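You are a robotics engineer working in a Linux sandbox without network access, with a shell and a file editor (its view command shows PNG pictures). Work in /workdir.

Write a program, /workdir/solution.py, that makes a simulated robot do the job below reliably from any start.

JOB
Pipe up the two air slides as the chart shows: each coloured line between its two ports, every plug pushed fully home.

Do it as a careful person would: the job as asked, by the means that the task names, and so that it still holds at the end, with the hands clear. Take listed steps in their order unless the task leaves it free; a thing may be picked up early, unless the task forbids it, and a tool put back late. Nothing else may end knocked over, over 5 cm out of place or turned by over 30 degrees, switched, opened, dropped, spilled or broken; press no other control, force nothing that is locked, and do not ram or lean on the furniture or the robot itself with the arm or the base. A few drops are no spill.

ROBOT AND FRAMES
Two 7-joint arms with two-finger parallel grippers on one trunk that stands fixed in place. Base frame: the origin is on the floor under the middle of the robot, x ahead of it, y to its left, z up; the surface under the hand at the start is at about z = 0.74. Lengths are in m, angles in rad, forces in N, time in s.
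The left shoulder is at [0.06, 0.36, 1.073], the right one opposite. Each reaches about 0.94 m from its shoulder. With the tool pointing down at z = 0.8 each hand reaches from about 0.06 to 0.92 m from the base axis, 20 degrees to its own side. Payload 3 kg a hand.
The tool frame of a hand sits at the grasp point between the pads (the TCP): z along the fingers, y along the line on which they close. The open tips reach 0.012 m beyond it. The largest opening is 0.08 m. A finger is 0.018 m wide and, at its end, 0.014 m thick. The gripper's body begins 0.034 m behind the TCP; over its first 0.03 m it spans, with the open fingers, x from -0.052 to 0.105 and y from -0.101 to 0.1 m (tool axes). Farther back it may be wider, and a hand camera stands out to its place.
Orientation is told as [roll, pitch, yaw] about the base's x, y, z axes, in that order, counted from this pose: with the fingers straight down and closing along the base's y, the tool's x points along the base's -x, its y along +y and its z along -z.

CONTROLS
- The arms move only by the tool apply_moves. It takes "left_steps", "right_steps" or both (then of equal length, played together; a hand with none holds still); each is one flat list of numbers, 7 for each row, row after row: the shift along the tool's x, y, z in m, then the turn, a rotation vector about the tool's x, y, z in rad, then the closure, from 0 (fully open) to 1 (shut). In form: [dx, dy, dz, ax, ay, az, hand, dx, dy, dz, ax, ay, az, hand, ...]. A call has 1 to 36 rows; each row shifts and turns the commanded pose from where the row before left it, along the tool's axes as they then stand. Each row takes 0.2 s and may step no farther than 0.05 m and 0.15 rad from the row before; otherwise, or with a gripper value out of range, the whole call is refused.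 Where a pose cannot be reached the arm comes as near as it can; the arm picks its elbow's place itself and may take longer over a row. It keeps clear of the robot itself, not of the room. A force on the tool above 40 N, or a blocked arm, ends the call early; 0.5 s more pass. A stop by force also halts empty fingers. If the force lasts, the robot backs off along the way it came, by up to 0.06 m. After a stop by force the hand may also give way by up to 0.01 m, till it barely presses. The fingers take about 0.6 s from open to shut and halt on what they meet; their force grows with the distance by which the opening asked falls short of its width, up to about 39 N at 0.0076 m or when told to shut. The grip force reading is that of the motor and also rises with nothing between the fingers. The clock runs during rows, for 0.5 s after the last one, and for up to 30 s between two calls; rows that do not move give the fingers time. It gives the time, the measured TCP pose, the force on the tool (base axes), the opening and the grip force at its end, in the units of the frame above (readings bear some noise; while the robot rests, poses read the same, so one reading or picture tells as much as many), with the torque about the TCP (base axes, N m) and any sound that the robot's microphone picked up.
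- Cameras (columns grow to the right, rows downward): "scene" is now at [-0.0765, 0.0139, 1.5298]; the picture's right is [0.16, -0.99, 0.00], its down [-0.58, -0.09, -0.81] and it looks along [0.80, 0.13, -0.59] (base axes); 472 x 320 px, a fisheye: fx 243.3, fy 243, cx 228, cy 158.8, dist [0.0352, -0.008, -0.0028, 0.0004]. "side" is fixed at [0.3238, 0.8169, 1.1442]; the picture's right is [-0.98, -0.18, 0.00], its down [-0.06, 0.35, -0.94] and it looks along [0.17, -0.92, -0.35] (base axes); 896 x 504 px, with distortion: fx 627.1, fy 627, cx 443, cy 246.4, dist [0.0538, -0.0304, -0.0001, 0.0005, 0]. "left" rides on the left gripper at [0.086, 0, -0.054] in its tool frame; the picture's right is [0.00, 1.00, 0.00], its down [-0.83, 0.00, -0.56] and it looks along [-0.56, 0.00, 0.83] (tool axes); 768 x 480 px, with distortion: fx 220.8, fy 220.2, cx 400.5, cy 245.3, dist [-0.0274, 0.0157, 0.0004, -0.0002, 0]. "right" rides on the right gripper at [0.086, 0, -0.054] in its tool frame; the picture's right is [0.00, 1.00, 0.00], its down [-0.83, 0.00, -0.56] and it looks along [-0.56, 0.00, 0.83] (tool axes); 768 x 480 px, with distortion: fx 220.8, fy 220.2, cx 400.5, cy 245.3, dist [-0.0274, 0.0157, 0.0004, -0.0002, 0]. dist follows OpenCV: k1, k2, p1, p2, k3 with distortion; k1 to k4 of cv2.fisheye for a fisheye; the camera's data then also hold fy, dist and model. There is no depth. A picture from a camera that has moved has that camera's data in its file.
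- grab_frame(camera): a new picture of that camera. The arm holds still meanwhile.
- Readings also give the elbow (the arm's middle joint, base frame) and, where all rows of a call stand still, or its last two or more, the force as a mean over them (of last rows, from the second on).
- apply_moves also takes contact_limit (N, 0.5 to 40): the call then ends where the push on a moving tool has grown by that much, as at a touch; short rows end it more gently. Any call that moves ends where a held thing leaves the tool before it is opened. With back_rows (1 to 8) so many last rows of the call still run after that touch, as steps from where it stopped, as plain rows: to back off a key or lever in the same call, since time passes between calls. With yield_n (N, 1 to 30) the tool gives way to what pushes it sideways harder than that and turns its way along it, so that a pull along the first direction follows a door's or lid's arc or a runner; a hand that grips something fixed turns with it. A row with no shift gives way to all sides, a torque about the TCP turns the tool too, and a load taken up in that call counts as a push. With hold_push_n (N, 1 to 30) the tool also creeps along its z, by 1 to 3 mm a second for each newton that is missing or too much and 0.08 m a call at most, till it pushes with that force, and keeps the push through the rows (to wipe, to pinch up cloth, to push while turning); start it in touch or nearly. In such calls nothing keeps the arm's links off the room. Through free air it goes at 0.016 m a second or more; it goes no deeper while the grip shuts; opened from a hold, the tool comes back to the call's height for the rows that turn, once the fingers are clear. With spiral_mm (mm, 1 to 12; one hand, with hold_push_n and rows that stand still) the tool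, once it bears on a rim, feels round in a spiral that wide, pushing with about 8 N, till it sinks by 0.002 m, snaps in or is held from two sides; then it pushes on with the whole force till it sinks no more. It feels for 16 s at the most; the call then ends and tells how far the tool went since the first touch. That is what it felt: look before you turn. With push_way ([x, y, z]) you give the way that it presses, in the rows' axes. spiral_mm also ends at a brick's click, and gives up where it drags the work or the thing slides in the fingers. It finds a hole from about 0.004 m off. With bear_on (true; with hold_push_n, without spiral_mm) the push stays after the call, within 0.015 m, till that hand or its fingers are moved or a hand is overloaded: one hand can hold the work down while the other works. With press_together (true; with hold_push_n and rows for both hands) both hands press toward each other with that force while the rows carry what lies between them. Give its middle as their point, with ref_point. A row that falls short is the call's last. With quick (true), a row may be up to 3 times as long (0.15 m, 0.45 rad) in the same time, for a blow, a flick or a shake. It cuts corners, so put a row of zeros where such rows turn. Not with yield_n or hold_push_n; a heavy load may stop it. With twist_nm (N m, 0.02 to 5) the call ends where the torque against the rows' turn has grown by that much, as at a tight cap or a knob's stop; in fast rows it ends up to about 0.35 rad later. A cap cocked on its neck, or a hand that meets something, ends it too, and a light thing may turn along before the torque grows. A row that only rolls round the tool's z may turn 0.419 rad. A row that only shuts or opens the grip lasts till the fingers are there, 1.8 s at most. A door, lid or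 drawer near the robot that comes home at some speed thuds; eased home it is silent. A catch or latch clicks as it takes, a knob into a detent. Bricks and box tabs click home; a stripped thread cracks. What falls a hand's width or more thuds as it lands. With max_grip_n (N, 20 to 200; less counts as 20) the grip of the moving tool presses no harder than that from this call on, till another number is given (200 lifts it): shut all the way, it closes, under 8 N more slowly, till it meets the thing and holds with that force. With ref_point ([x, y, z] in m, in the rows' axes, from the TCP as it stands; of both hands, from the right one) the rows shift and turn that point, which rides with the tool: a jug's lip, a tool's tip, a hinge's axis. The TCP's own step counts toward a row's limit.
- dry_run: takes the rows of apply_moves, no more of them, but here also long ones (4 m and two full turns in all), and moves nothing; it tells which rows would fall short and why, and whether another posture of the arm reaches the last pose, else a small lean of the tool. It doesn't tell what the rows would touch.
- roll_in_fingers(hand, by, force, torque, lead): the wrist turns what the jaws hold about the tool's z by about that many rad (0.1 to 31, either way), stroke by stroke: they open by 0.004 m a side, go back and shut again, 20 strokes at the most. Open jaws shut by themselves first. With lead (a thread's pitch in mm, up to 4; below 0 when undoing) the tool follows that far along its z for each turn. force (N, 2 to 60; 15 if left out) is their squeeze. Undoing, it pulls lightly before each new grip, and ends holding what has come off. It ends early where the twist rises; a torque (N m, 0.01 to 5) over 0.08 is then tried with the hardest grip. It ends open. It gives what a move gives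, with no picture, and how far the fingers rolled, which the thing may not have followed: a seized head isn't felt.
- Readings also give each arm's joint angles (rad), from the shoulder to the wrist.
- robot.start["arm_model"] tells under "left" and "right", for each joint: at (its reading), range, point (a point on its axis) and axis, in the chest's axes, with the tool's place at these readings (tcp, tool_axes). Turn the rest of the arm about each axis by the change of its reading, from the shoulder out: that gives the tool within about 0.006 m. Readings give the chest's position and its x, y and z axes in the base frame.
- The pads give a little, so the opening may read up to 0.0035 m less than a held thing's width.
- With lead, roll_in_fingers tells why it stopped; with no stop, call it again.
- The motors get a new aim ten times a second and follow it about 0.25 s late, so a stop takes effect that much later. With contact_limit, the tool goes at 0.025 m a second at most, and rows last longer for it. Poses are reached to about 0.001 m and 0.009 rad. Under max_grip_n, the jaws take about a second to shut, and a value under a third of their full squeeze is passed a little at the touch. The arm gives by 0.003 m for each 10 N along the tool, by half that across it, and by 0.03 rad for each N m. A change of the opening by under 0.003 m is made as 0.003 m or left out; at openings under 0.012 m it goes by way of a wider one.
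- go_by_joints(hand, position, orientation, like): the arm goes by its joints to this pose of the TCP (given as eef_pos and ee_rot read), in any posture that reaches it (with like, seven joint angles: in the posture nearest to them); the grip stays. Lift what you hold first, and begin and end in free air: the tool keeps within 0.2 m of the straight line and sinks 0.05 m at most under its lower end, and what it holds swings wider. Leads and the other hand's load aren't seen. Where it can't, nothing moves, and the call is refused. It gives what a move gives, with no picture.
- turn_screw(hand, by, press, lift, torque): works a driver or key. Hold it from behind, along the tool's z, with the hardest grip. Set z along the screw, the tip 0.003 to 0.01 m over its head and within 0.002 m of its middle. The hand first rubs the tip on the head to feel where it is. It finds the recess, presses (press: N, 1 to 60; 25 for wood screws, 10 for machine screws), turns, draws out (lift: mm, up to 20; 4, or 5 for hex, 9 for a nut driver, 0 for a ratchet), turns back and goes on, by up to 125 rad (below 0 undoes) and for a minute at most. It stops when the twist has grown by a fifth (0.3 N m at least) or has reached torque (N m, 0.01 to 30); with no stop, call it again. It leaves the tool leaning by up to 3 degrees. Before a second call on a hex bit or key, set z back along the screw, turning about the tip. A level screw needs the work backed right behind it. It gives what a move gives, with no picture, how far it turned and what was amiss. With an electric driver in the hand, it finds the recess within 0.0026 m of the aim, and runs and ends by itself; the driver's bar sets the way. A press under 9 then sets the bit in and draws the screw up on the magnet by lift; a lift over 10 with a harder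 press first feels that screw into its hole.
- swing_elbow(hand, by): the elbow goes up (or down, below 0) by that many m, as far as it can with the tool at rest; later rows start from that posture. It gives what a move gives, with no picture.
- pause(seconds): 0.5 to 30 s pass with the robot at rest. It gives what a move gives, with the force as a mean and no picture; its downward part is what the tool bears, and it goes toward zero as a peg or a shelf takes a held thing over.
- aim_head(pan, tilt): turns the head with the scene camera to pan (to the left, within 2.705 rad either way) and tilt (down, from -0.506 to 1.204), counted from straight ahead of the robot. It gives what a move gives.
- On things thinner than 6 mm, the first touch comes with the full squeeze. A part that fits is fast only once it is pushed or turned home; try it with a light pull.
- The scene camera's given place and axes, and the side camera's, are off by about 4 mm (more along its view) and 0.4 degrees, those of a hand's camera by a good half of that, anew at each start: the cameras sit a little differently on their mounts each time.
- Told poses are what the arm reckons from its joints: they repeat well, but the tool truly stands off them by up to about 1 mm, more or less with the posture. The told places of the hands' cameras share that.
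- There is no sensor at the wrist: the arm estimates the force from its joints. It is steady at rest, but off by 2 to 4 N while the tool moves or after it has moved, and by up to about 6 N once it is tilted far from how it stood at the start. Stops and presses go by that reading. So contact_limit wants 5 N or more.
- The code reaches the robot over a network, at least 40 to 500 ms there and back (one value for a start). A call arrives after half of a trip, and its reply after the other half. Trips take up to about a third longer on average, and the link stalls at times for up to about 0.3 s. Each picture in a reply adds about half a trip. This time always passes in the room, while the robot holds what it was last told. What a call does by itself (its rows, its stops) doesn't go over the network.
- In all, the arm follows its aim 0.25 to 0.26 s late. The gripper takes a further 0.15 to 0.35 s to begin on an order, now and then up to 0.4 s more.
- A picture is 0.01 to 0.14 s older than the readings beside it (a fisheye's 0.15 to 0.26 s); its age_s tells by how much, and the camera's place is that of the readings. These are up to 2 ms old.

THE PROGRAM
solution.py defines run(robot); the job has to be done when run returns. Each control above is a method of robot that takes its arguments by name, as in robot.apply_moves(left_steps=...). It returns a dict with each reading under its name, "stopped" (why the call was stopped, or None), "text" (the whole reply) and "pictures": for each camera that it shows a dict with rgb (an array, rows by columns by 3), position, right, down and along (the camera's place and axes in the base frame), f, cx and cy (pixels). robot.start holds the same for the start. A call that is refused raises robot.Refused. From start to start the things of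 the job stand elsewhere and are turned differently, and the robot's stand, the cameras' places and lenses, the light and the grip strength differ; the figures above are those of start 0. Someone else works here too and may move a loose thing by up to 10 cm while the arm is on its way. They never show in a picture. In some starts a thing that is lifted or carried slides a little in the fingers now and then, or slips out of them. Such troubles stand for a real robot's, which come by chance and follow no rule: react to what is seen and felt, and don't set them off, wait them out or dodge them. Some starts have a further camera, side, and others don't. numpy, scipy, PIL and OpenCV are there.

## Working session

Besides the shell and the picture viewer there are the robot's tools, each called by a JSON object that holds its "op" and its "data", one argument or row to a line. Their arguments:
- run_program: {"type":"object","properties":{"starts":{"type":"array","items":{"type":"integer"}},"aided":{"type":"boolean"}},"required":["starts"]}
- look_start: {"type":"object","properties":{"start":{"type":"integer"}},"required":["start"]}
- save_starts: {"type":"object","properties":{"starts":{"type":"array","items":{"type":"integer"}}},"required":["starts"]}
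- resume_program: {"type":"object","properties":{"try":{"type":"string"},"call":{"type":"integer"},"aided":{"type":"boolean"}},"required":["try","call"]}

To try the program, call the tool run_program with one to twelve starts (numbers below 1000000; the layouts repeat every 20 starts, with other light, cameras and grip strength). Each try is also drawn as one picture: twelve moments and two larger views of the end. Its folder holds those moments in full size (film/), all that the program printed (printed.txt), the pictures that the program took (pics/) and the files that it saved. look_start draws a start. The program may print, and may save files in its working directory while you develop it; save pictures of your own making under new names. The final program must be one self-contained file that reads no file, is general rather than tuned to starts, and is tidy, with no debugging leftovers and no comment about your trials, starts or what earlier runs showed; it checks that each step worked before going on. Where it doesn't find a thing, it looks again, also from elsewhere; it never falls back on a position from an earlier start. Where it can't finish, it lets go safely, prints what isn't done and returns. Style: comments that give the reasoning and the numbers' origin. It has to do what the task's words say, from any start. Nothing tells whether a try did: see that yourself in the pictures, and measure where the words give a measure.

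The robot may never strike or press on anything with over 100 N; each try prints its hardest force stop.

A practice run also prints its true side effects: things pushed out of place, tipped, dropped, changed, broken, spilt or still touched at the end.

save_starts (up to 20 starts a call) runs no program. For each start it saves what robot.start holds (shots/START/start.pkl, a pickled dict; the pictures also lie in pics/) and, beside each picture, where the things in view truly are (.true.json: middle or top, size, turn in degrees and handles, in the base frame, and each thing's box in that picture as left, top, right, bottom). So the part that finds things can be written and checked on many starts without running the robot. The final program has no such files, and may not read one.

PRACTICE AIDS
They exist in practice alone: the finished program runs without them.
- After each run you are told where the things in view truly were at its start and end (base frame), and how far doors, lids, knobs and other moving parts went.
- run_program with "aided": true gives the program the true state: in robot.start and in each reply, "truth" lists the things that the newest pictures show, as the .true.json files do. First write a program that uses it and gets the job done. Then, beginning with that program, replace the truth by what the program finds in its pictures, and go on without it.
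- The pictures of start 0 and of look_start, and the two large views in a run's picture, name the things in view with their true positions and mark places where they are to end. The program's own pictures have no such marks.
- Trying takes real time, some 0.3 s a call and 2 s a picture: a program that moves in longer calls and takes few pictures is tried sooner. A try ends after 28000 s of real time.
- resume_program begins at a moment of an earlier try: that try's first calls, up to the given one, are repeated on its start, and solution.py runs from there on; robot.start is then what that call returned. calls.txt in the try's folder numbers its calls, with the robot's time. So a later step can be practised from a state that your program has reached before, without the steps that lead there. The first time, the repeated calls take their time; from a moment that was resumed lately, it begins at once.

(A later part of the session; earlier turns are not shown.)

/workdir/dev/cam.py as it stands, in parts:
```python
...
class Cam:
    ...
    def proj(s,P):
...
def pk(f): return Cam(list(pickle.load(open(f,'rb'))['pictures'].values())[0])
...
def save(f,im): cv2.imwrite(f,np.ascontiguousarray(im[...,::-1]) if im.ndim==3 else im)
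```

```bash
cd /workdir; head -48 runs/005*/printed.txt
```

```text
above 5.6 [0.542  0.1348 0.7713] [-0.009, -0.42, 0.096] [ 2.6 -0.4 -0.7] [0.06, 0.27, -0.02] 0.0359 []
up 6.6 [0.5417 0.1354 0.7558] [0.005, -0.419, 0.08] [ 1.3 -1.5  0.4] [0.23, 0.2, 0.03] 0.0359 []
closed 8.2 [0.5416 0.1357 0.756 ] [0.005, -0.419, 0.08] [ 1.4 -1.4 -0.2] [0.19, 0.2, 0.04] 0.0172 []
lift 9.6 [0.5422 0.1361 0.7997] [0.007, -0.419, 0.078] [ 1.3 -1.3 -0.2] [0.22, 0.15, 0.0] 0.0172 []
    [([0.547, 0.137, 0.792], -85.0, 90, [0.784, 0.8])]
front 11.0 [0.5807 0.1953 0.7933] [-0.009, -0.422, 0.01] [ 0.5 -1.5 -0.3] [0.24, 0.1, 0.01] 0.0172 []
still 11.9 [0.5806 0.1955 0.7933] [-0.007, -0.422, 0.012] [ 1.1 -1.  -1.1] [0.17, 0.1, -0.01] 0.0172 []
still 12.8 [0.5807 0.1954 0.7934] [-0.007, -0.422, 0.012] [ 0.8 -0.9 -1.2] [0.17, 0.06, -0.01] 0.0172 []
still 13.8 [0.5806 0.1955 0.7934] [-0.007, -0.422, 0.012] [ 0.8 -0.9 -1.1] [0.16, 0.07, -0.03] 0.0172 []
small 0.0003 14.6 [0.5806 0.1955 0.7934] [-0.007, -0.422, 0.012] [ 0.9 -1.1 -1. ] [0.19, 0.08, 0.01] 0.0172 []
small 0.0003 15.5 [0.5803 0.1965 0.7943] [-0.007, -0.422, 0.012] [ 0.8 -0.9 -1.4] [0.17, 0.07, -0.13] 0.0172 []
small 0.0003 16.4 [0.5804 0.1964 0.7943] [-0.007, -0.422, 0.012] [ 0.6 -0.8 -1.4] [0.17, 0.05, -0.13] 0.0172 []
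small -0.0003 17.3 [0.5804 0.1964 0.7943] [-0.007, -0.422, 0.012] [ 0.6 -0.7 -1.5] [0.16, 0.03, -0.13] 0.0172 []
small -0.0003 18.2 [0.5804 0.1964 0.7943] [-0.007, -0.422, 0.012] [ 0.6 -0.8 -1.3] [0.16, 0.05, -0.14] 0.0172 []
small -0.0003 19.1 [0.5807 0.1953 0.7931] [-0.007, -0.422, 0.012] [ 0.9  0.4 -0.1] [0.0, 0.09, -0.03] 0.0172 []
front 20.0 [0.5869 0.1961 0.7941] [0.002, -0.421, 0.0] [ 0.7 -1.  -0.2] [0.0, 0.15, 0.02] 0.0172 []
    [([0.592, 0.197, 0.786], -90.0, 90, [0.778, 0.794])]
push 21.2 [0.5888 0.1964 0.7938] [0.003, -0.421, 0.0] [ 1.3 -0.4 -0.1] [0.04, 0.21, 0.0] 0.0172 []
push 22.1 [0.5904 0.1967 0.7939] [0.002, -0.421, 0.0] [ 0.3 -0.4 -0.5] [0.05, 0.13, 0.0] 0.0172 []
push 23.0 [0.5914 0.1957 0.7941] [0.002, -0.422, 0.0] [ 1.6 -0.4 -0.6] [0.12, 0.31, 0.13] 0.0172 []
push 23.9 [0.5931 0.196  0.7941] [0.002, -0.421, 0.0] [ 0.5 -1.1  0.1] [0.18, 0.16, 0.06] 0.0172 []
push 24.8 [0.5943 0.1967 0.7941] [0.003, -0.421, 0.0] [ 0.1 -0.2  0.1] [0.13, 0.22, 0.02] 0.0172 []
push 25.7 [0.5955 0.1967 0.794 ] [0.003, -0.421, 0.002] [-2.4  1.1  0.8] [0.11, 0.14, 0.04] 0.0172 []
push 26.6 [0.5962 0.1966 0.7943] [0.006, -0.421, 0.002] [-4.1  0.9  0.6] [0.18, 0.07, 0.1] 0.0172 []
push 27.5 [0.5982 0.1967 0.7943] [0.004, -0.421, 0.002] [-3.2  1.2  0.3] [0.03, 0.02, -0.02] 0.0172 []
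push 28.4 [0.5992 0.1967 0.7941] [0.003, -0.419, 0.002] [-5.9  1.2  0.7] [0.07, 0.02, 0.0] 0.0172 []
push 29.3 [0.5997 0.1967 0.7941] [0.003, -0.419, 0.0] [-7.4  1.9  1.3] [0.01, 0.06, 0.02] 0.0172 []
push 30.2 [0.6    0.1966 0.7942] [0.005, -0.417, 0.0] [-9.3  1.5  2.3] [0.01, 0.18, 0.03] 0.0172 []
push 31.1 [0.6008 0.1969 0.7941] [0.005, -0.417, -0.002] [-12.9   0.7   1.6] [0.02, 0.03, 0.1] 0.0172 []
push 31.9 [0.604  0.1968 0.7942] [0.005, -0.417, 0.0] [-8.7  3.   1.6] [-0.01, 0.06, -0.02] 0.0172 ['heard: snap']
push 32.8 [0.6053 0.1968 0.7941] [0.005, -0.419, 0.0] [-9.5  2.6  0.9] [-0.07, 0.0, 0.0] 0.0172 []
push 33.7 [0.6053 0.1968 0.7941] [0.005, -0.417, -0.002] [-12.9   2.9   1.9] [-0.08, 0.0, -0.02] 0.0172 []
push 34.6 [0.6054 0.1968 0.7942] [0.007, -0.415, -0.002] [-19.7   4.4   2.5] [-0.09, -0.03, -0.02] 0.0172 []
    [([0.61, 0.197, 0.786], -90.0, 90, [0.778, 0.794])]
pull 35.8 [0.6054 0.1968 0.7941] [0.007, -0.417, -0.002] [-16.4   2.2   2.4] [-0.05, -0.04, -0.02] 0.0172 []
pull 36.7 [0.6054 0.1968 0.7941] [0.005, -0.417, -0.002] [-13.5   2.7   1.8] [-0.07, -0.04, -0.02] 0.0172 []
pull 37.6 [0.6054 0.1968 0.7941] [0.005, -0.419, -0.002] [-10.2   2.8   1.3] [-0.06, -0.03, -0.05] 0.0172 []
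pull 38.6 [0.6054 0.1968 0.7941] [0.005, -0.419, -0.002] [-7.4  2.8  1.1] [-0.07, -0.01, -0.02] 0.0172 []
pull 39.5 [0.6053 0.1968 0.794 ] [0.005, -0.42, 0.0] [-4.8  2.3  0.8] [-0.05, -0.03, -0.02] 0.0172 []
pull 40.4 [0.6053 0.1968 0.794 ] [0.003, -0.42, 0.0] [-1.8  2.3  0.1] [-0.08, -0.02, -0.03] 0.0172 []
    [([0.61, 0.197, 0.786], -90.0, 90, [0.778, 0.794])]
open 41.5 [0.6054 0.1956 0.7941] [0.003, -0.42, -0.009] [0.2 0.5 0.2] [-0.13, 0.07, -0.01] 0.0302 []
    [([0.61, 0.197, 0.786], -90.0, 90, [0.778, 0.794])]
above 46.0 [0.5517 0.0519 0.7699] [-0.002, -0.415, -0.302] [1.2 0.1 0.3] [0.12, 0.22, -0.09] 0.0361 []
up 47.0 [0.5519 0.0526 0.7567] [0.002, -0.424, -0.3] [ 1.1 -2.   1. ] [0.33, 0.24, -0.02] 0.0361 []
closed 48.6 [0.552  0.0531 0.7565] [0.002, -0.424, -0.3] [ 2.3 -0.5  0.7] [0.2, 0.29, -0.07] 0.0174 []
lift 50.0 [0.5504 0.052  0.8005] [0.002, -0.424, -0.293] [ 1.7 -1.   0. ] [0.15, 0.31, -0.1] 0.0174 []
    [([0.61, 0.197, 0.786], -90.0, 90, [0.778, 0.794]), ([0.555, 0.051, 0.792], -106.0, 90, [0.784, 0.8])]
```

```bash
cd /workdir; sed -n 49,57p runs/005*/printed.txt; cd dev; python3 -c "
from cam import *
d='../runs/005_start0/'
z=lambda im,f: cv2.resize(im,None,fx=f,fy=f,interpolation=cv2.INTER_CUBIC)
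a=np.hstack([pk(d+'pre1.pkl').rgb[::-1,::-1][40:440,:750],z(pk(d+'top.pkl').rgb[::-1,::-1][280:480,200:575],2)])
b=np.hstack([z(pk(d+t+'.pkl').rgb[::-1,::-1][80:220,317:417],3) for t in ['grip0','front0','in0','front2','in2']])
save('a.png',np.vstack([a,b]))"
```

```text
front 51.6 [0.5806 0.1048 0.7927] [-0.003, -0.414, 0.0] [ 1.  -0.2  0.2] [0.0, 0.09, -0.08] 0.0174 []
front 52.5 [0.5883 0.1038 0.7941] [-0.002, -0.426, 0.005] [ 0.1 -1.6  0.2] [0.0, 0.0, 0.06] 0.0174 []
    [([0.61, 0.197, 0.786], -90.0, 90, [0.778, 0.794]), ([0.593, 0.104, 0.786], -89.0, 90, [0.778, 0.794])]
cl 55.9 [0.6057 0.1045 0.7943] [0.005, -0.419, 0.002] [-20.9   5.5   7.4] [0.01, 0.19, 0.08] 0.0174 ['heard: snap']
    [([0.61, 0.197, 0.786], -90.0, 90, [0.778, 0.794]), ([0.61, 0.105, 0.786], -89.0, 90, [0.778, 0.794])]
pull 57.0 [0.6057 0.1045 0.7943] [0.003, -0.419, 0.002] [-20.7   5.4   7.5] [0.02, 0.21, 0.09] 0.0174 []
pull 58.0 [0.6057 0.1045 0.7943] [0.003, -0.419, 0.002] [-17.9   5.    7.1] [0.01, 0.25, 0.07] 0.0174 []
pull 58.9 [0.6057 0.1045 0.7942] [0.003, -0.421, 0.002] [-15.4   4.5   6.3] [0.02, 0.23, 0.09] 0.0174 []
pull 59.8 [0.6057 0.1045 0.7942] [0.002, -0.421, 0.002] [-11.8   2.3   5.4] [0.01, 0.24, 0.05] 0.0172 []
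```

View /workdir/dev/a.png

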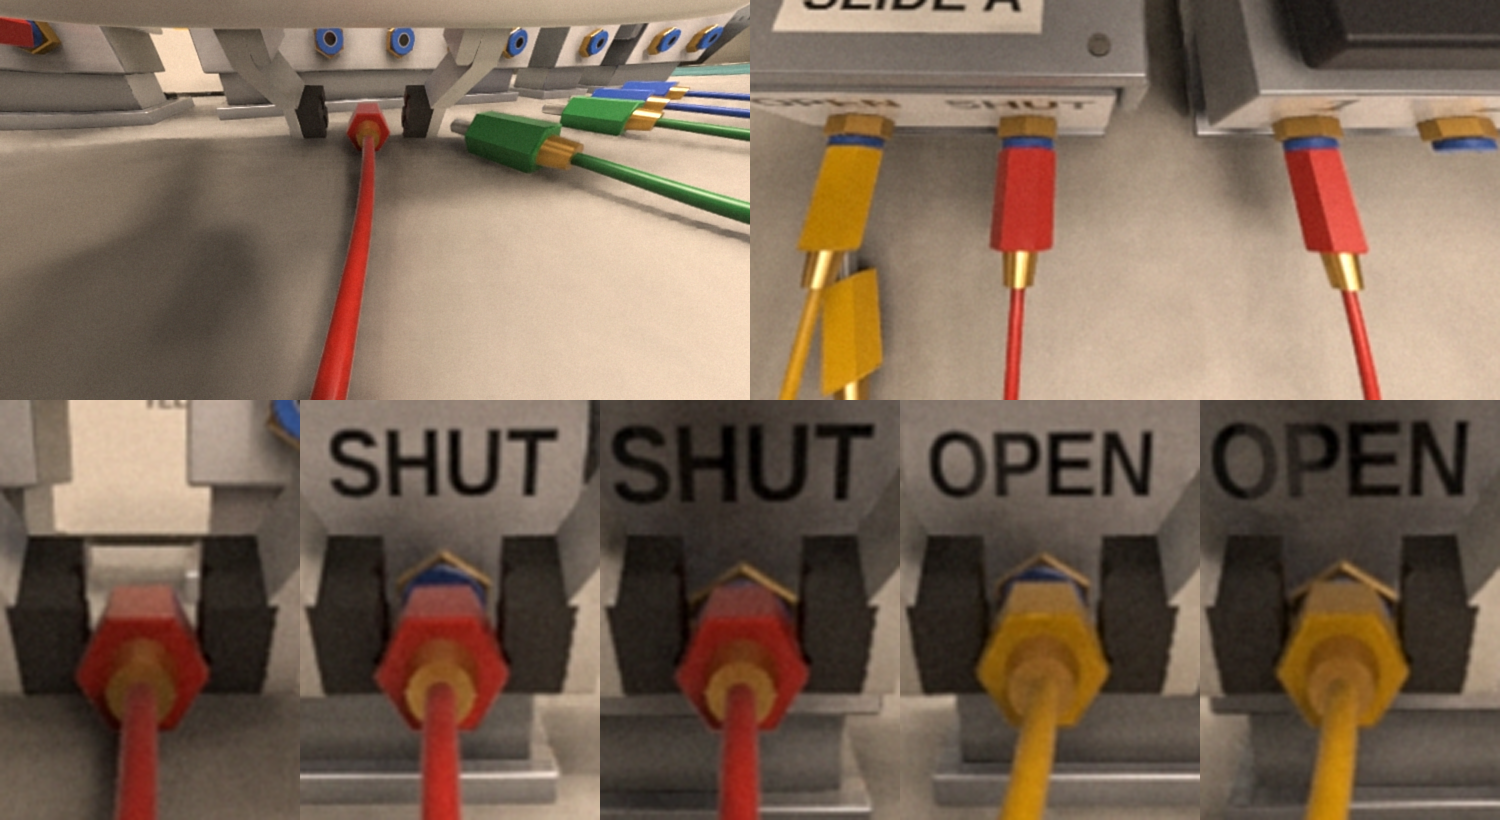

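```bash
cd /workdir/dev
cat > t5.py <<'EOF'
from cam import *
import colorsys
out={}
for s in range(20):
    d=pickle.load(open(f'../shots/{s}/start.pkl','rb'))
    for cn in ['left','right']:
        c=Cam(d['pictures'][cn]); T=json.load(open(f'../shots/{s}/pics/000_{cn}.true.json'))['things']
        im=c.rgb.astype(np.float32); w=np.median(im[20:200,250:550].reshape(-1,3),0)
        hsv=cv2.cvtColor((im/w).astype(np.float32),cv2.COLOR_RGB2HSV)
        out.setdefault('white',[]).append(w)
        out.setdefault('noise',[]).append(np.median(abs(im-cv2.GaussianBlur(im,(0,0),2))[20:200,250:550].reshape(-1,3),0)*1.48)
        for t in T:
            if 'plug' in t['name']:
                u,v=c.proj(t['centre']).round().astype(int)
                if 5<u<760 and 5<v<280: out.setdefault(t['name'],[]).append(np.median(hsv[v-1:v+2,u-1:u+2].reshape(-1,3),0))
np.set_printoptions(suppress=True,precision=2)
for k,v in out.items():
    v=np.array(v)
    if 'red' in k: v[:,0]=(v[:,0]+180)%360-180
    print(k,len(v),*np.percentile(v,[1,50,99],axis=0).T)
EOF
python3 t5.py
```

```text
white 40 [124.63 168.   203.88] [115.02 156.   194.59] [ 99.41 138.5  179.91]
noise 40 [1.03 1.8  3.16] [1.02 1.8  3.05] [1.   1.78 3.06]
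yellow plug 72 [42.44 45.27 47.03] [0.16 0.87 0.99] [0.87 1.15 1.59]
red plug 80 [0.76 3.4  4.45] [0.51 0.75 0.81] [0.85 1.11 1.34]
green plug 80 [130.59 134.49 136.87] [0.37 0.61 0.65] [0.6  0.81 0.99]
blue plug 80 [221.56 222.91 225.73] [0.59 0.78 0.84] [0.83 1.14 1.39]
black plug 76 [ 33.52 244.9  325.54] [0.02 0.06 0.09] [0.2  0.28 0.97]
```

```bash
cd /workdir/dev; mkdir -p parts; cat > parts/1_head.py <<'EOF'
"""Pipe up the two air slides as the chart shows.

The hand cameras find the row of ten ports, read the chart behind it and map the loose
lines.  The plugs are then taken one at a time, in an order that keeps the others
uncovered, measured in the fingers, pushed home and tried with a light pull.

Once the ports are found, all places are in the rail frame: its origin lies on the bench
under the middle of the row, level with the ports' mouths; x points into the ports, y to
the left and z up.  Units are m, rad and N.
"""
import itertools
from functools import cached_property

import cv2
import numpy as np
from scipy import ndimage
from scipy.optimize import least_squares
from scipy.spatial import cKDTree
from scipy.spatial.transform import Rotation

# --- The parts, as measured in calibrated close-ups -----------------------------------
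PORT_NAMES = ("slide A OPEN", "slide A SHUT", "valve 1", "valve 2", "valve 3", "valve 4",
              "valve P", "supply AIR", "slide B OPEN", "slide B SHUT")
PORT_HEIGHT = 0.0455
PORTS = np.array([(0.0, y, PORT_HEIGHT) for y in
                  (0.293, 0.237, 0.145, 0.095, 0.045, -0.005, -0.055, -0.145, -0.237, -0.293)])
COLLAR_INNER, COLLAR_OUTER = 0.0045, 0.0085      # radii of a port's blue ring

# Hues (degrees) of the lines once the bench is balanced to grey; black goes by darkness.
HUES = {"yellow": 45.0, "red": 3.0, "green": 134.0, "blue": 223.0}
COLOURS = (*HUES, "black")

# --- The robot, from its description ---------------------------------------------------
BENCH_Z = 0.74                                   # rough; the ports tell it exactly
MAX_OPENING = 0.08
TOOL_DOWN = np.diag([-1.0, 1.0, -1.0])
SIDES = {"left": 1.0, "right": -1.0}
# Leaning back this far keeps the gripper's body off the solenoids and the regulator's knob
# at a port, and still keeps the hand camera 2 cm above the bench when a plug is picked up.
LEAN = 0.42


class Failure(Exception):
    """A step that could not be done."""


def turn(axis, angle):
    return Rotation.from_euler(axis, angle).as_matrix()


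def tool_axes(lean=0.0, yaw=0.0):
    """Fingers down, their tips swung forward by lean, the whole turned by yaw."""
    return turn("z", yaw) @ turn("y", -lean) @ TOOL_DOWN


def ramp(value, low, high):
    return np.clip((value - low) / (high - low), 0.0, 1.0)


def sample(image, pixels, outside=0.0):
    """Bilinear values of an image at an array of (column, row) places."""
    flat = np.clip(pixels, -1e4, 1e4).astype(np.float32).reshape(-1, 2)
    count = len(flat)
    flat = np.resize(flat, (count // 1024 + 1, 1024, 2))     # remap takes no long rows
    values = cv2.remap(image, flat, None, cv2.INTER_LINEAR, borderValue=outside)
    return values.reshape(-1)[:count].reshape(pixels.shape[:-1])


EOF
cat > parts/2_view.py <<'EOF'
# ======================================================================================
# Pictures
# ======================================================================================
class View:
    """One picture of a hand camera, placed by its arm's current calibration."""

    def __init__(self, arm, picture):
        self.arm = arm
        self.rgb = np.asarray(picture["rgb"])
        self.told_position = np.array(picture["position"], float)
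        told = np.array([picture["right"], picture["down"], picture["along"]], float).T
        self.told_axes = Rotation.from_matrix(told).as_matrix()
        self.lens = np.array([[picture["f"], 0, picture["cx"]],
                              [0, picture.get("fy", picture["f"]), picture["cy"]], [0, 0, 1.0]])
        self.dist = np.array(picture.get("dist", np.zeros(5)), float)
        self.told_tool = arm.told_pose()
        self.opening = arm.opening
        self.place()

    def place(self):
        shift, twist = self.arm.mount[:3], self.arm.mount[3:]
        self.position, self.axes = self.arm.to_rail(
            self.told_position + self.told_axes @ shift,
            self.told_axes @ Rotation.from_rotvec(twist).as_matrix())

    def project(self, points):
        return self._pixels((np.asarray(points) - self.position) @ self.axes)

    def _pixels(self, local):
        k1, k2, p1, p2, k3 = self.dist
        depth = np.maximum(local[..., 2], 1e-3)
        x, y = local[..., 0] / depth, local[..., 1] / depth
        r2 = np.minimum(x * x + y * y, 9.0)       # far outside the picture the lens model fails
        gain = 1 + r2 * (k1 + r2 * (k2 + r2 * k3))
        u = x * gain + 2 * p1 * x * y + p2 * (r2 + 2 * x * x)
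        v = y * gain + p1 * (r2 + 2 * y * y) + 2 * p2 * x * y
        return np.stack([self.lens[0, 0] * u + self.lens[0, 2],
                         self.lens[1, 1] * v + self.lens[1, 2]], -1)

    def rays(self, pixels):
        flat = cv2.undistortPointsIter(np.asarray(pixels, float).reshape(-1, 1, 2), self.lens,
                                       self.dist, None, None, (cv2.TERM_CRITERIA_COUNT, 30, 0))
        return np.c_[flat.reshape(-1, 2), np.ones(len(flat))] @ self.axes.T

    def at_height(self, pixels, height):
        """Where the pixels' rays come down to a height (very far off if they never do)."""
        rays = self.rays(pixels)
        return self.position + rays * (height - self.position[2]) / np.minimum(rays[:, 2:], -1e-3)

    @cached_property
    def unhidden(self):
        """1 where the picture shows the room, 0 where it shows the gripper itself."""
        position, axes = self.told_tool
        half = self.opening / 2
        parts = [list(itertools.product((-0.025, 0.025), (-0.1, 0.1), (-0.036, -0.07)))]
        for side in (-1, 1):                      # a finger thickens from 14 mm to 26 mm
            parts.append([(x, side * (half + y), z) for x in (-0.011, 0.011)
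                          for y, z in ((-0.002, 0.014), (0.016, 0.014), (0.0, -0.04), (0.03, -0.04))])
        mask = np.ones(self.rgb.shape[:2], np.float32)
        for corners in parts:
            local = (position + np.array(corners) @ axes.T - self.told_position) @ self.told_axes
            cv2.fillConvexPoly(mask, cv2.convexHull(self._pixels(local).astype(np.int32)), 0.0)
        return mask

    @cached_property
    def hsv(self):
        """Hue, saturation and value, with the bench under the camera taken as white."""
        rows, columns = np.mgrid[4:self.rgb.shape[0]:8, 4:self.rgb.shape[1]:8].reshape(2, -1)
        rays = self.rays(np.c_[columns, rows])
        steepness = -rays[:, 2] / np.linalg.norm(rays, axis=1)
        bench = steepness >= np.quantile(steepness, 0.75)
        white = np.median(self.rgb[rows[bench], columns[bench]], axis=0)
        balanced = cv2.GaussianBlur((self.rgb / np.maximum(white, 1)).astype(np.float32), (0, 0), 0.6)
        return cv2.split(cv2.cvtColor(balanced, cv2.COLOR_RGB2HSV))

    @cached_property
    def maps(self):
        """For each colour, how much each pixel looks like it (0 to 1)."""
        hue, saturation, value = self.hsv
        vivid = ramp(saturation, 0.15, 0.5) * ramp(saturation * value, 0.04, 0.1)
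        maps = {}
        for colour, middle in HUES.items():
            off = np.abs((hue - middle + 180) % 360 - 180)
            maps[colour] = vivid * ramp(off, 26.0, 16.0)
        around = cv2.morphologyEx(value, cv2.MORPH_CLOSE, np.ones((61, 61), np.uint8))
        maps["black"] = ramp(value / (around + 1e-3), 0.75, 0.4) * (1 - vivid)
        return {name: (image * self.unhidden).astype(np.float32) for name, image in maps.items()}


EOF
cat > parts/3_arm.py <<'EOF'
# ======================================================================================
# Arms
# ======================================================================================
class Arm:
    """One arm, moved in the rail frame as its own camera sees it."""

    def __init__(self, robot, name):
        self.robot, self.name, self.side = robot, name, SIDES[name]
        self.rail = np.array([0.0, 0.0, BENCH_Z, 0.0])    # origin and yaw in the base frame
        self.mount = np.zeros(6)                          # the camera's shift and twist
        self.reply = robot.start
        # Rows count from the commanded pose, which the readings do not tell, so it is kept.
        self.aim = self.told_pose()
        self.closure = float(np.clip(1 - self.opening / MAX_OPENING, 0, 1))

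    @property
    def opening(self):
        return self.reply[self.name + "_gripper_width"]

    @property
    def force(self):
        return np.array(self.reply[self.name + "_ft_force"]) @ turn("z", self.rail[3])

    def told_pose(self):
        return (np.array(self.reply[self.name + "_eef_pos"], float),
                turn("xyz", self.reply[self.name + "_ee_rot"]) @ TOOL_DOWN)

    def pose(self):
        return self.to_rail(*self.told_pose())

    def to_rail(self, position, axes):
        back = turn("z", -self.rail[3])
        return back @ (position - self.rail[:3]), back @ axes

    def to_base(self, position, axes):
        forth = turn("z", self.rail[3])
        return self.rail[:3] + forth @ np.asarray(position, float), forth @ axes

    def _rows(self, poses, step):
        """Rows for straight legs through the poses, and the commanded pose after each."""
        position, axes = self.aim
        rows, aims = [], []
        for pose in poses:
            goal, goal_axes = self.to_base(*pose)
            shift, swing = goal - position, Rotation.from_matrix(axes.T @ goal_axes).as_rotvec()
            count = max(1, int(np.ceil(max(np.linalg.norm(shift) / step, np.linalg.norm(swing) / 0.14))))
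            for _ in range(count):
                rows.append([*(axes.T @ shift / count), *(swing / count), self.closure])
                position = position + shift / count
                axes = axes @ Rotation.from_rotvec(swing / count).as_matrix()
                aims.append((position, axes))
        return rows, aims

    def _steps(self, rows):
        return {self.name + "_steps": [float(number) for row in rows for number in row]}

    def move(self, *poses, step=0.045, opening=None, **options):
        """Go through (position, axes) poses; False if something stopped the tool."""
        if opening is not None:
            self.closure = 1 - opening / MAX_OPENING
        rows, aims = self._rows(poses, step)
        for first in range(0, len(rows), 36):
            self.reply = self.robot.apply_moves(**self._steps(rows[first:first + 36]), **options)
            if self.reply["stopped"]:
                self.aim = self.told_pose()
                return False
            self.aim = aims[first:first + 36][-1]
        return True

    def look(self):
        return View(self, self.robot.grab_frame(camera=self.name)["pictures"][self.name])

    def look_from(self, position, axes):
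        self.move((position, axes), opening=MAX_OPENING)
        return self.look()

    def look_down(self, x, y):
        """A picture from 0.21 m over (x, y); the finger tips then pass over all the blocks."""
        return self.look_from((x + 0.058, y, 0.135), tool_axes(-0.4))


EOF
cat > parts/4_rail.py <<'EOF'
# ======================================================================================
# The ports
# ======================================================================================
def find_rail(views):
    """Origin and yaw of the row of blue collars in the views' frame, or None."""
    spots = []
    for view in views:
        blue = cv2.morphologyEx((view.maps["blue"] > 0.4).astype(np.uint8), cv2.MORPH_CLOSE,
                                np.ones((3, 3), np.uint8))
        _, _, boxes, middles = cv2.connectedComponentsWithStats(blue)
        compact = (boxes[:, 4] >= 8) & (boxes[:, 2] < 50) & (boxes[:, 3] < 30)
        if compact.any():
            spots.extend(view.at_height(middles[compact], PORT_HEIGHT)[:, :2])
    if len(spots) < 7:
        return None
    spots = np.array(spots)
    tree = cKDTree(spots)
    best_score, best = 0.0, None
    for spot, port_y, yaw in itertools.product(spots, PORTS[:, 1], np.arange(-0.6, 0.6, 0.015)):
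        along = np.array([-np.sin(yaw), np.cos(yaw)])
        origin = spot - port_y * along
        misses = tree.query(origin + PORTS[:, 1:2] * along)[0]
        score = ramp(misses, 0.02, 0.005).sum()
        if score > best_score:
            best_score, best = score, (origin, yaw)
    # The row slid by one valve port still explains four or five collars, but no more.
    return best if best_score > 6.0 else None


def find_collar(view, port, reach):
    """The pixel of a free port's mouth, looked for within reach of where it should be."""
    cell = 0.0004
    half = int((COLLAR_OUTER + 0.002) / cell)
    radius = np.hypot(*np.mgrid[-half:half + 1, -half:half + 1]) * cell
    ring = ramp(radius, COLLAR_INNER - cell, COLLAR_INNER + cell) * ramp(
        radius, COLLAR_OUTER + cell, COLLAR_OUTER - cell)
    span = half + int(reach / cell)
    up, left = np.mgrid[-span:span + 1, -span:span + 1] * cell
    pixels = view.project(PORTS[port] + np.stack([0 * up, left, up], -1))
    patch = sample(view.maps["blue"], pixels)
    match = cv2.matchTemplate(patch, ring.astype(np.float32), cv2.TM_CCOEFF_NORMED)
    row, column = np.unravel_index(np.argmax(match), match.shape)
    window = np.s_[row:row + 2 * half + 1, column:column + 2 * half + 1]
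    if match[row, column] < 0.55 or sample(view.unhidden, pixels[window]).min() < 0.5:
        return None
    # The ring's outline includes its side wall; only the bore's rim lies in the mouth's plane.
    middle = np.array([left[row + half, column + half], up[row + half, column + half]])
    level = np.median(patch[window][ring > 0.9])
    bore = ramp(patch, 0.85 * level, 0.15 * level - 1e-6)
    for _ in range(5):
        weight = bore * ramp(np.hypot(left - middle[0], up - middle[1]), 0.0068, 0.006) + 1e-9
        middle = np.array([(weight * left).sum(), (weight * up).sum()]) / weight.sum()
    if weight.sum() * cell ** 2 < 0.3 * np.pi * COLLAR_INNER ** 2:
        return None
    return view.project(PORTS[port] + (0.0, *middle))


def adjust(arm, views, reach):
    """Fit the rail's pose and the camera's mount to the collars in the views."""
    seen = []
    for view in views:
        near = [port for port in range(len(PORTS))
                if abs(PORTS[port, 1] - view.position[1]) < 1.3 * abs(view.position[0])]
        found = [(port, find_collar(view, port, reach)) for port in near]
        found = [(PORTS[port], pixel) for port, pixel in found if pixel is not None]
        if found:
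            seen.append((view, *map(np.array, zip(*found))))
    if not seen:
        return 0
    first_guess = np.r_[arm.rail[:2], BENCH_Z, arm.rail[3], np.zeros(6)]
    # The mount's spread is the one stated for the hand cameras.
    spread = np.array([0.05, 0.05, 0.005, 0.1, 0.002, 0.002, 0.004, 0.004, 0.004, 0.004])

    def misfit(guess):
        arm.rail, arm.mount = guess[:4].copy(), guess[4:].copy()
        for view in views:
            view.place()
        errors = [(view.project(points) - pixels).ravel() / 0.4 for view, points, pixels in seen]
        return np.concatenate([*errors, (guess - first_guess) / spread])

    fit = least_squares(misfit, np.r_[arm.rail, arm.mount], x_scale=0.001, loss="soft_l1", f_scale=2.0)
    errors = misfit(fit.x)[:-len(spread)].reshape(-1, 2)
    return int((np.linalg.norm(errors, axis=1) < 4).sum())


EOF
cat > parts/9_run.py <<'EOF'
def run(robot):
    arms = [Arm(robot, name) for name in SIDES]
    views = [arm.look_from((0.48, 0.19 * arm.side, 0.26), tool_axes(0.15)) for arm in arms]
    origin, yaw = find_rail(views)
    print(origin, yaw)
    for arm in arms:
        arm.rail = np.r_[origin, BENCH_Z, yaw]
    arms[1].move(((-0.13, -0.5, 0.25), tool_axes()))
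    for arm, view in zip(arms, views):
        view.place()
        s = arm.side
        vs = [arm.look_down(-0.13, s * y) for y in (0.32, 0.22, 0.12, 0.02)]
        print(adjust(arm, vs, 0.015), arm.rail, arm.mount)
        for x, y, z, lean, yaw in ((-0.11, 0.05, 0.09, 0.2, 0.5), (-0.045, 0.06, 0.06, LEAN, 0), (-0.045, 0.16, 0.06, LEAN, 0), (-0.045, 0.265, 0.06, LEAN, 0), (-0.11, 0.24, 0.09, 0.2, -0.5)):
            vs.append(arm.look_from((x, s * y, z), tool_axes(lean, s * yaw)))
            print(arm.pose()[0].round(4), arm.reply[arm.name + '_joint angles'])
        print(adjust(arm, vs, 0.01), arm.rail, arm.mount)
        for x in (-0.15, -0.2, -0.25):
            rows, _ = arm._rows([((x, s * 0.33, 0.016), tool_axes(LEAN))], 0.045)
            rep = robot.dry_run(**arm._steps(rows)); print(x, rep)
        arm.move(((-0.11, s * 0.2, 0.25), tool_axes(0.2)))
        arm.look_from((0.0, 0.0, 0.30), tool_axes(0.5))
        arm.move(((-0.13, s * 0.5, 0.25), tool_axes()))
EOF
cat > hook.py <<'EOF'


# ---- development logging ----
import pickle as _pk, time as _tm
_run = run
class _Log:
    def __init__(s, r):
        s._r = r; s.start = r.start; s.Refused = r.Refused
        s.log = [('start', {}, s._strip(r.start))]
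    def _strip(s, rep):
        d = dict(rep); d['pictures'] = {c: {k: v for k, v in p.items() if k != 'rgb'} for c, p in rep.get('pictures', {}).items()}
        return d
    def __getattr__(s, n):
        f = getattr(s._r, n)
        def g(**kw):
            rep = f(**kw); s.log.append((n, kw, s._strip(rep))); return rep
        return g
def run(robot):
    global note
    r = _Log(robot); np.set_printoptions(suppress=True, precision=4, linewidth=200)
    note = lambda *a: print(f'[{len(r.log)-1}]', *a)
    try: _run(r)
    finally:
        _pk.dump(r.log, open('log.pkl', 'wb')); print('cpu', round(_tm.process_time()))
EOF
cat > build.sh <<'EOF'
cd /workdir/dev; cat parts/*.py > sol.py; cat sol.py hook.py > ../solution.py; python3 -c "import sol"
EOF
sh build.sh
```

```text
(no output)
```

{"op": "run_program", "data": {
  "starts": [3,7,14,17]
}}

```text
start 3: the program ran to its end; ended at 54 s after 55 calls; force stops 0; side effects: none; picture: runs/006_start3/film.png
truly, at the start (base frame, m): yellow air line middle [0.391, 0.235, 0.744]; yellow plug middle [0.5, 0.298, 0.748], turned -81.0 degrees; yellow plug middle [0.521, 0.216, 0.748], turned -81.0 degrees; red air line middle [0.402, 0.222, 0.743]; red plug middle [0.535, 0.256, 0.748], turned -95.0 degrees; red plug middle [0.511, 0.17, 0.748], turned -87.0 degrees; green air line middle [0.457, 0.037, 0.744]; green plug middle [0.57, 0.094, 0.748], turned -79.0 degrees; green plug middle [0.585, 0.012, 0.748], turned -79.0 degrees; blue air line middle [0.334, 0.026, 0.742]; blue plug middle [0.456, 0.068, 0.748], turned -90.0 degrees; blue plug middle [0.457, -0.016, 0.748], turned -90.0 degrees; black air line middle [0.386, -0.164, 0.743]; black plug middle [0.513, -0.143,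 0.748], turned -100.0 degrees; black plug middle [0.499, -0.225, 0.748], turned -100.0 degrees; piping chart middle [0.875, 0.031, 0.873], turned -98.0 degrees
truly, at the end (base frame, m): yellow air line middle [0.391, 0.235, 0.744]; yellow plug middle [0.5, 0.298, 0.748], turned -81.0 degrees; yellow plug middle [0.521, 0.216, 0.748], turned -81.0 degrees; red air line middle [0.402, 0.222, 0.743]; red plug middle [0.535, 0.256, 0.748], turned -95.0 degrees; red plug middle [0.511, 0.17, 0.748], turned -87.0 degrees; green air line middle [0.457, 0.037, 0.744]; green plug middle [0.57, 0.094, 0.748], turned -79.0 degrees; green plug middle [0.585, 0.012, 0.748], turned -79.0 degrees; blue air line middle [0.334, 0.026, 0.742]; blue plug middle [0.456, 0.068, 0.748], turned -90.0 degrees; blue plug middle [0.457, -0.016, 0.748], turned -90.0 degrees; black air line middle [0.386, -0.164, 0.743]; black plug middle [0.513, -0.143, 0.748], turned -100.0 degrees; black plug middle [0.499, -0.225, 0.748], turned -100.0 degrees
[0.6202 0.0605] 5.551115123125783e-16
6 [0.6205 0.0627 0.7417 0.002 ] [-0.     -0.0001  0.001   0.0002 -0.0014 -0.0029]
[-0.1105  0.0502  0.0898] [0.623, 0.319, -0.12, 2.403, -0.403, 0.337, 1.389]
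[-0.0454  0.0596  0.0602] [0.742, 0.538, -0.393, 2.283, -0.843, -0.038, 1.281]
[-0.045   0.1597  0.0599] [0.665, 0.527, -0.527, 2.386, -0.915, -0.201, 1.187]
[-0.0455  0.2646  0.0603] [0.511, 0.56, -0.635, 2.389, -1.129, -0.349, 1.197]
[-0.1097  0.24    0.0895] [-0.817, 0.333, 0.763, 2.608, -0.768, 0.164, 0.157]
21 [0.6211 0.061  0.7414 0.003 ] [-0.0024  0.0008  0.0033 -0.0016  0.0009 -0.0045]
-0.15 {'stopped': None, 'text': 'every row is in reach', 'every row is in reach': '', 'pictures': {}}
-0.2 {'stopped': None, 'text': 'every row is in reach', 'every row is in reach': '', 'pictures': {}}
-0.25 {'stopped': None, 'text': 'every row is in reach', 'every row is in reach': '', 'pictures': {}}
5 [ 0.6188  0.0597  0.7424 -0.0023] [-0.     -0.0001  0.0015  0.0002  0.     -0.0001]
[-0.1098 -0.0507  0.0904] [0.967, 0.469, -0.251, 2.149, -0.162, 0.48, 1.388]
[-0.045  -0.0612  0.0609] [0.962, 0.63, -0.368, 2.107, -0.461, 0.12, 1.143]
[-0.0454 -0.1601  0.0604] [0.883, 0.559, -0.45, 2.299, -0.524, -0.045, 1.063]
[-0.0453 -0.2648  0.0602] [0.726, 0.517, -0.501, 2.431, -0.597, -0.192, 0.939]
[-0.1099 -0.2406  0.09  ] [-0.134, 0.29, 0.412, 2.552, -0.532, 0.143, 0.269]
18 [ 0.6207  0.0611  0.743  -0.0017] [ 0.0027  0.0022  0.0008  0.0023 -0.0014  0.0022]
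-0.15 {'stopped': None, 'text': 'every row is in reach', 'every row is in reach': '', 'pictures': {}}
-0.2 {'stopped': None, 'text': 'every row is in reach', 'every row is in reach': '', 'pictures': {}}
-0.25 {'stopped': None, 'text': 'every row is in reach', 'every row is in reach': '', 'pictures': {}}
cpu 3

start 7: the program ran to its end; ended at 58 s after 55 calls; force stops 0; side effects: none; picture: runs/006_start7/film.png
truly, at the start (base frame, m): yellow air line middle [0.338, 0.441, 0.743]; yellow plug middle [0.466, 0.429, 0.748], turned -114.0 degrees; yellow plug middle [0.432, 0.353, 0.748], turned -114.0 degrees; red air line middle [0.401, 0.296, 0.743]; red plug middle [0.518, 0.362, 0.748], turned -89.0 degrees; red plug middle [0.52, 0.278, 0.748], turned -89.0 degrees; green air line middle [0.379, 0.105, 0.743]; green plug middle [0.48, 0.186, 0.748], turned -70.0 degrees; green plug middle [0.507, 0.106, 0.748], turned -76.0 degrees; blue air line middle [0.323, -0.029, 0.743]; blue plug middle [0.452, 0.002, 0.748], turned -90.0 degrees; blue plug middle [0.438, -0.077, 0.748], turned -99.0 degrees; black air line middle [0.365, -0.201, 0.743]; black plug middle [0.484, -0.151, 0.748], turned -86.0 degrees; black plug middle [0.489, -0.235, 0.748], turned -86.0 degrees
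truly, at the end (base frame, m): yellow air line middle [0.338, 0.441, 0.743]; yellow plug middle [0.466, 0.429, 0.748], turned -114.0 degrees; yellow plug middle [0.432, 0.353, 0.748], turned -114.0 degrees; red air line middle [0.401, 0.296, 0.743]; red plug middle [0.518, 0.362, 0.748], turned -89.0 degrees; red plug middle [0.52, 0.278, 0.748], turned -89.0 degrees; green air line middle [0.379, 0.105, 0.743]; green plug middle [0.48, 0.186, 0.748], turned -70.0 degrees; green plug middle [0.507, 0.106, 0.748], turned -76.0 degrees; blue air line middle [0.323, -0.029, 0.743]; blue plug middle [0.452, 0.002, 0.748], turned -90.0 degrees; blue plug middle [0.438, -0.077, 0.748], turned -99.0 degrees; black air line middle [0.365, -0.201, 0.743]; black plug middle [0.484, -0.151, 0.748], turned -86.0 degrees; black plug middle [0.489, -0.235, 0.748], turned -86.0 degrees; piping chart middle [0.813, 0.078, 0.873], turned -84.0 degrees
[0.5691 0.1098] 5.551115123125783e-16
6 [0.5704 0.1097 0.7416 0.001 ] [-0.     -0.      0.0011  0.0001 -0.0005 -0.001 ]
[-0.1103  0.0507  0.0898] [0.501, 0.194, -0.073, 2.606, -0.606, 0.262, 1.515]
[-0.0457  0.0605  0.0598] [0.634, 0.456, -0.382, 2.304, -1.763, -0.038, 2.093]
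[-0.0456  0.1605  0.0601] [-0.115, 0.403, 0.148, 2.354, -2.098, 0.066, 2.094]
[-0.0456  0.2652  0.0601] [-0.581, 0.438, 0.356, 2.347, -2.251, 0.038, 1.955]
[-0.1098  0.241   0.0896] [0.311, 0.377, -0.522, 2.36, -2.288, -0.421, 1.693]
21 [ 0.5709  0.1121  0.7387 -0.0011] [ 0.0024 -0.0009  0.0041 -0.0045  0.0004 -0.004 ]
-0.15 {'stopped': None, 'text': 'every row is in reach', 'every row is in reach': '', 'pictures': {}}
-0.2 {'stopped': None, 'text': 'every row is in reach', 'every row is in reach': '', 'pictures': {}}
-0.25 {'stopped': None, 'text': 'every row is in reach', 'every row is in reach': '', 'pictures': {}}
4 [0.571  0.1107 0.7411 0.0015] [-0.     -0.      0.0006  0.0001  0.0002  0.0005]
[-0.1106 -0.0502  0.0891] [1.182, 0.492, -0.34, 2.136, -0.087, 0.503, 1.456]
[-0.0451 -0.06    0.0604] [1.159, 0.641, -0.435, 2.114, -0.368, 0.157, 1.19]
[-0.0456 -0.1598  0.0602] [1.127, 0.56, -0.545, 2.346, -0.436, -0.033, 1.136]
[-0.046  -0.2651  0.0599] [1.03, 0.517, -0.642, 2.519, -0.506, -0.209, 1.023]
[-0.1098 -0.2407  0.0897] [0.171, 0.239, 0.257, 2.62, -0.476, 0.099, 0.382]
19 [0.5704 0.1108 0.7416 0.0008] [ 0.0003 -0.0012 -0.0007 -0.0006 -0.0008 -0.0006]
-0.15 {'stopped': None, 'text': 'every row is in reach', 'every row is in reach': '', 'pictures': {}}
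-0.2 {'stopped': None, 'text': 'every row is in reach', 'every row is in reach': '', 'pictures': {}}
-0.25 {'stopped': None, 'text': 'every row is in reach', 'every row is in reach': '', 'pictures': {}}
cpu 3

start 14: the program ran to its end; ended at 47 s after 55 calls; force stops 0; side effects: none; picture: runs/006_start14/film.png
truly, at the start (base frame, m): yellow air line middle [0.423, 0.375, 0.743]; yellow plug middle [0.552, 0.38, 0.748], turned -107.0 degrees; yellow plug middle [0.527, 0.299, 0.748], turned -107.0 degrees; red air line middle [0.387, 0.089, 0.744]; red plug middle [0.516, 0.103, 0.748], turned -104.0 degrees; red plug middle [0.495, 0.019, 0.748], turned -100.0 degrees; green air line middle [0.459, 0.002, 0.743]; green plug middle [0.579, 0.045, 0.748], turned -96.0 degrees; green plug middle [0.582, -0.039, 0.748], turned -89.0 degrees; blue air line middle [0.461, -0.028, 0.744]; blue plug middle [0.588, 0.003, 0.748], turned -96.0 degrees; blue plug middle [0.577, -0.081, 0.748], turned -97.0 degrees; black air line middle [0.439, -0.304, 0.743]; black plug middle [0.524, -0.208, 0.748], turned -60.0 degrees; black plug middle [0.565, -0.281, 0.748], turned -60.0 degrees
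truly, at the end (base frame, m): yellow air line middle [0.423, 0.375, 0.743]; yellow plug middle [0.552, 0.38, 0.748], turned -107.0 degrees; yellow plug middle [0.527, 0.299, 0.748], turned -107.0 degrees; red air line middle [0.387, 0.089, 0.744]; red plug middle [0.516, 0.103, 0.748], turned -104.0 degrees; red plug middle [0.495, 0.019, 0.748], turned -100.0 degrees; green air line middle [0.459, 0.002, 0.743]; green plug middle [0.579, 0.045, 0.748], turned -96.0 degrees; green plug middle [0.582, -0.039, 0.748], turned -89.0 degrees; blue air line middle [0.461, -0.028, 0.744]; blue plug middle [0.588, 0.003, 0.748], turned -96.0 degrees; blue plug middle [0.577, -0.081, 0.748], turned -97.0 degrees; black air line middle [0.439, -0.304, 0.743]; black plug middle [0.524, -0.208, 0.748], turned -60.0 degrees; black plug middle [0.565, -0.281, 0.748], turned -60.0 degrees
[0.6215 0.0122] 5.551115123125783e-16
6 [ 0.6202  0.0088  0.7403 -0.0031] [-0.     -0.      0.0002  0.0001  0.0008 -0.0109]
[-0.1091  0.05    0.0896] [0.682, 0.382, -0.086, 2.29, -0.377, 0.408, 1.447]
[-0.0439  0.0598  0.0597] [0.77, 0.571, -0.319, 2.194, -0.796, 0.049, 1.314]
[-0.0444  0.1587  0.06  ] [0.728, 0.538, -0.475, 2.332, -0.885, -0.124, 1.258]
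[-0.0442  0.2651  0.061 ] [0.625, 0.555, -0.62, 2.382, -1.065, -0.291, 1.246]
[-0.1097  0.2394  0.0906] [-0.574, 0.321, 0.66, 2.581, -0.721, 0.161, 0.239]
20 [0.6211 0.0093 0.7413 0.0012] [ 0.0016  0.0002 -0.0013 -0.0006 -0.0028 -0.0051]
-0.15 {'stopped': None, 'text': 'every row is in reach', 'every row is in reach': '', 'pictures': {}}
-0.2 {'stopped': None, 'text': 'every row is in reach', 'every row is in reach': '', 'pictures': {}}
-0.25 {'stopped': None, 'text': 'every row is in reach', 'every row is in reach': '', 'pictures': {}}
1 [0.6221 0.0207 0.74   0.    ] [-0. -0.  0.  0. -0.  0.]
[-0.1105 -0.0503  0.0893] [0.843, 0.422, -0.192, 2.234, -0.264, 0.422, 1.415]
[-0.0455 -0.0597  0.0598] [0.864, 0.6, -0.346, 2.162, -0.595, 0.07, 1.196]
[-0.0455 -0.1596  0.0599] [0.791, 0.548, -0.452, 2.327, -0.667, -0.096, 1.119]
[-0.0452 -0.2652  0.0592] [0.618, 0.524, -0.504, 2.428, -0.744, -0.232, 0.99]
[-0.1104 -0.2402  0.0898] [-0.375, 0.309, 0.546, 2.569, -0.614, 0.148, 0.237]
3 [0.6209 0.0091 0.7399 0.0094] [ 0.0006  0.0003 -0.0001 -0.0008 -0.0001 -0.0007]
-0.15 {'stopped': None, 'text': 'every row is in reach', 'every row is in reach': '', 'pictures': {}}
-0.2 {'stopped': None, 'text': 'every row is in reach', 'every row is in reach': '', 'pictures': {}}
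-0.25 {'stopped': None, 'text': 'every row is in reach', 'every row is in reach': '', 'pictures': {}}
cpu 3

start 17: the program ran to its end; ended at 60 s after 55 calls; force stops 0; side effects: none; picture: runs/006_start17/film.png
truly, at the start (base frame, m): yellow air line middle [0.395, 0.423, 0.743]; yellow plug middle [0.521, 0.4, 0.748], turned -119.0 degrees; yellow plug middle [0.484, 0.333, 0.748], turned -116.0 degrees; red air line middle [0.446, 0.287, 0.743]; red plug middle [0.575, 0.273, 0.748], turned -115.0 degrees; red plug middle [0.539, 0.197, 0.748], turned -115.0 degrees; green air line middle [0.409, -0.011, 0.743]; green plug middle [0.488, 0.086, 0.748], turned -64.0 degrees; green plug middle [0.538, 0.016, 0.748], turned -61.0 degrees; blue air line middle [0.346, -0.04, 0.743]; blue plug middle [0.468, 0.005, 0.748], turned -89.0 degrees; blue plug middle [0.469, -0.079, 0.748], turned -88.0 degrees; black air line middle [0.442, -0.13, 0.743]; black plug middle [0.563, -0.08, 0.748], turned -90.0 degrees; black plug middle [0.564, -0.164, 0.748], turned -90.0 degrees
truly, at the end (base frame, m): yellow air line middle [0.395, 0.423, 0.743]; yellow plug middle [0.521, 0.4, 0.748], turned -119.0 degrees; yellow plug middle [0.484, 0.333, 0.748], turned -116.0 degrees; red air line middle [0.446, 0.287, 0.743]; red plug middle [0.575, 0.273, 0.748], turned -115.0 degrees; red plug middle [0.539, 0.197, 0.748], turned -115.0 degrees; green air line middle [0.409, -0.011, 0.743]; green plug middle [0.488, 0.086, 0.748], turned -64.0 degrees; green plug middle [0.538, 0.016, 0.748], turned -61.0 degrees; blue air line middle [0.346, -0.04, 0.743]; blue plug middle [0.468, 0.005, 0.748], turned -89.0 degrees; blue plug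 middle [0.469, -0.079, 0.748], turned -88.0 degrees; black air line middle [0.442, -0.13, 0.743]; black plug middle [0.563, -0.08, 0.748], turned -90.0 degrees; black plug middle [0.564, -0.164, 0.748], turned -90.0 degrees
[0.622  0.0631] 5.551115123125783e-16
6 [0.6203 0.0613 0.7385 0.0003] [ 0.      0.     -0.001  -0.0001 -0.0005 -0.0012]
[-0.11    0.0507  0.0902] [0.618, 0.33, -0.113, 2.396, -0.412, 0.339, 1.4]
[-0.0451  0.0605  0.0604] [0.754, 0.55, -0.407, 2.276, -0.852, -0.047, 1.304]
[-0.0451  0.1593  0.0607] [0.681, 0.538, -0.539, 2.379, -0.92, -0.206, 1.21]
[-0.0446  0.2646  0.0603] [0.522, 0.572, -0.635, 2.391, -1.087, -0.358, 1.169]
[-0.1102  0.239   0.0907] [-0.81, 0.342, 0.761, 2.601, -0.778, 0.173, 0.164]
21 [0.6204 0.0592 0.7394 0.0001] [-0.0024  0.0003 -0.0032  0.0025  0.0031  0.0004]
-0.15 {'stopped': None, 'text': 'every row is in reach', 'every row is in reach': '', 'pictures': {}}
-0.2 {'stopped': None, 'text': 'every row is in reach', 'every row is in reach': '', 'pictures': {}}
-0.25 {'stopped': None, 'text': 'every row is in reach', 'every row is in reach': '', 'pictures': {}}
5 [0.6196 0.0583 0.7415 0.0013] [ 0.     -0.0001  0.0009  0.0002 -0.0005 -0.0015]
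[-0.1104 -0.0504  0.0906] [0.909, 0.464, -0.199, 2.152, -0.222, 0.476, 1.426]
[-0.0446 -0.0603  0.0599] [0.911, 0.628, -0.33, 2.096, -0.536, 0.129, 1.19]
[-0.0451 -0.1609  0.0602] [0.85, 0.559, -0.436, 2.286, -0.607, -0.042, 1.127]
[-0.0449 -0.2653  0.0604] [0.71, 0.522, -0.506, 2.416, -0.679, -0.19, 1.009]
[-0.1102 -0.2408  0.09  ] [-0.187, 0.302, 0.454, 2.545, -0.564, 0.15, 0.279]
18 [0.6209 0.0602 0.7418 0.0006] [ 0.0012  0.0008  0.0013 -0.0026  0.0023 -0.0013]
-0.15 {'stopped': None, 'text': 'every row is in reach', 'every row is in reach': '', 'pictures': {}}
-0.2 {'stopped': None, 'text': 'every row is in reach', 'every row is in reach': '', 'pictures': {}}
-0.25 {'stopped': None, 'text': 'every row is in reach', 'every row is in reach': '', 'pictures': {}}
cpu 3
```

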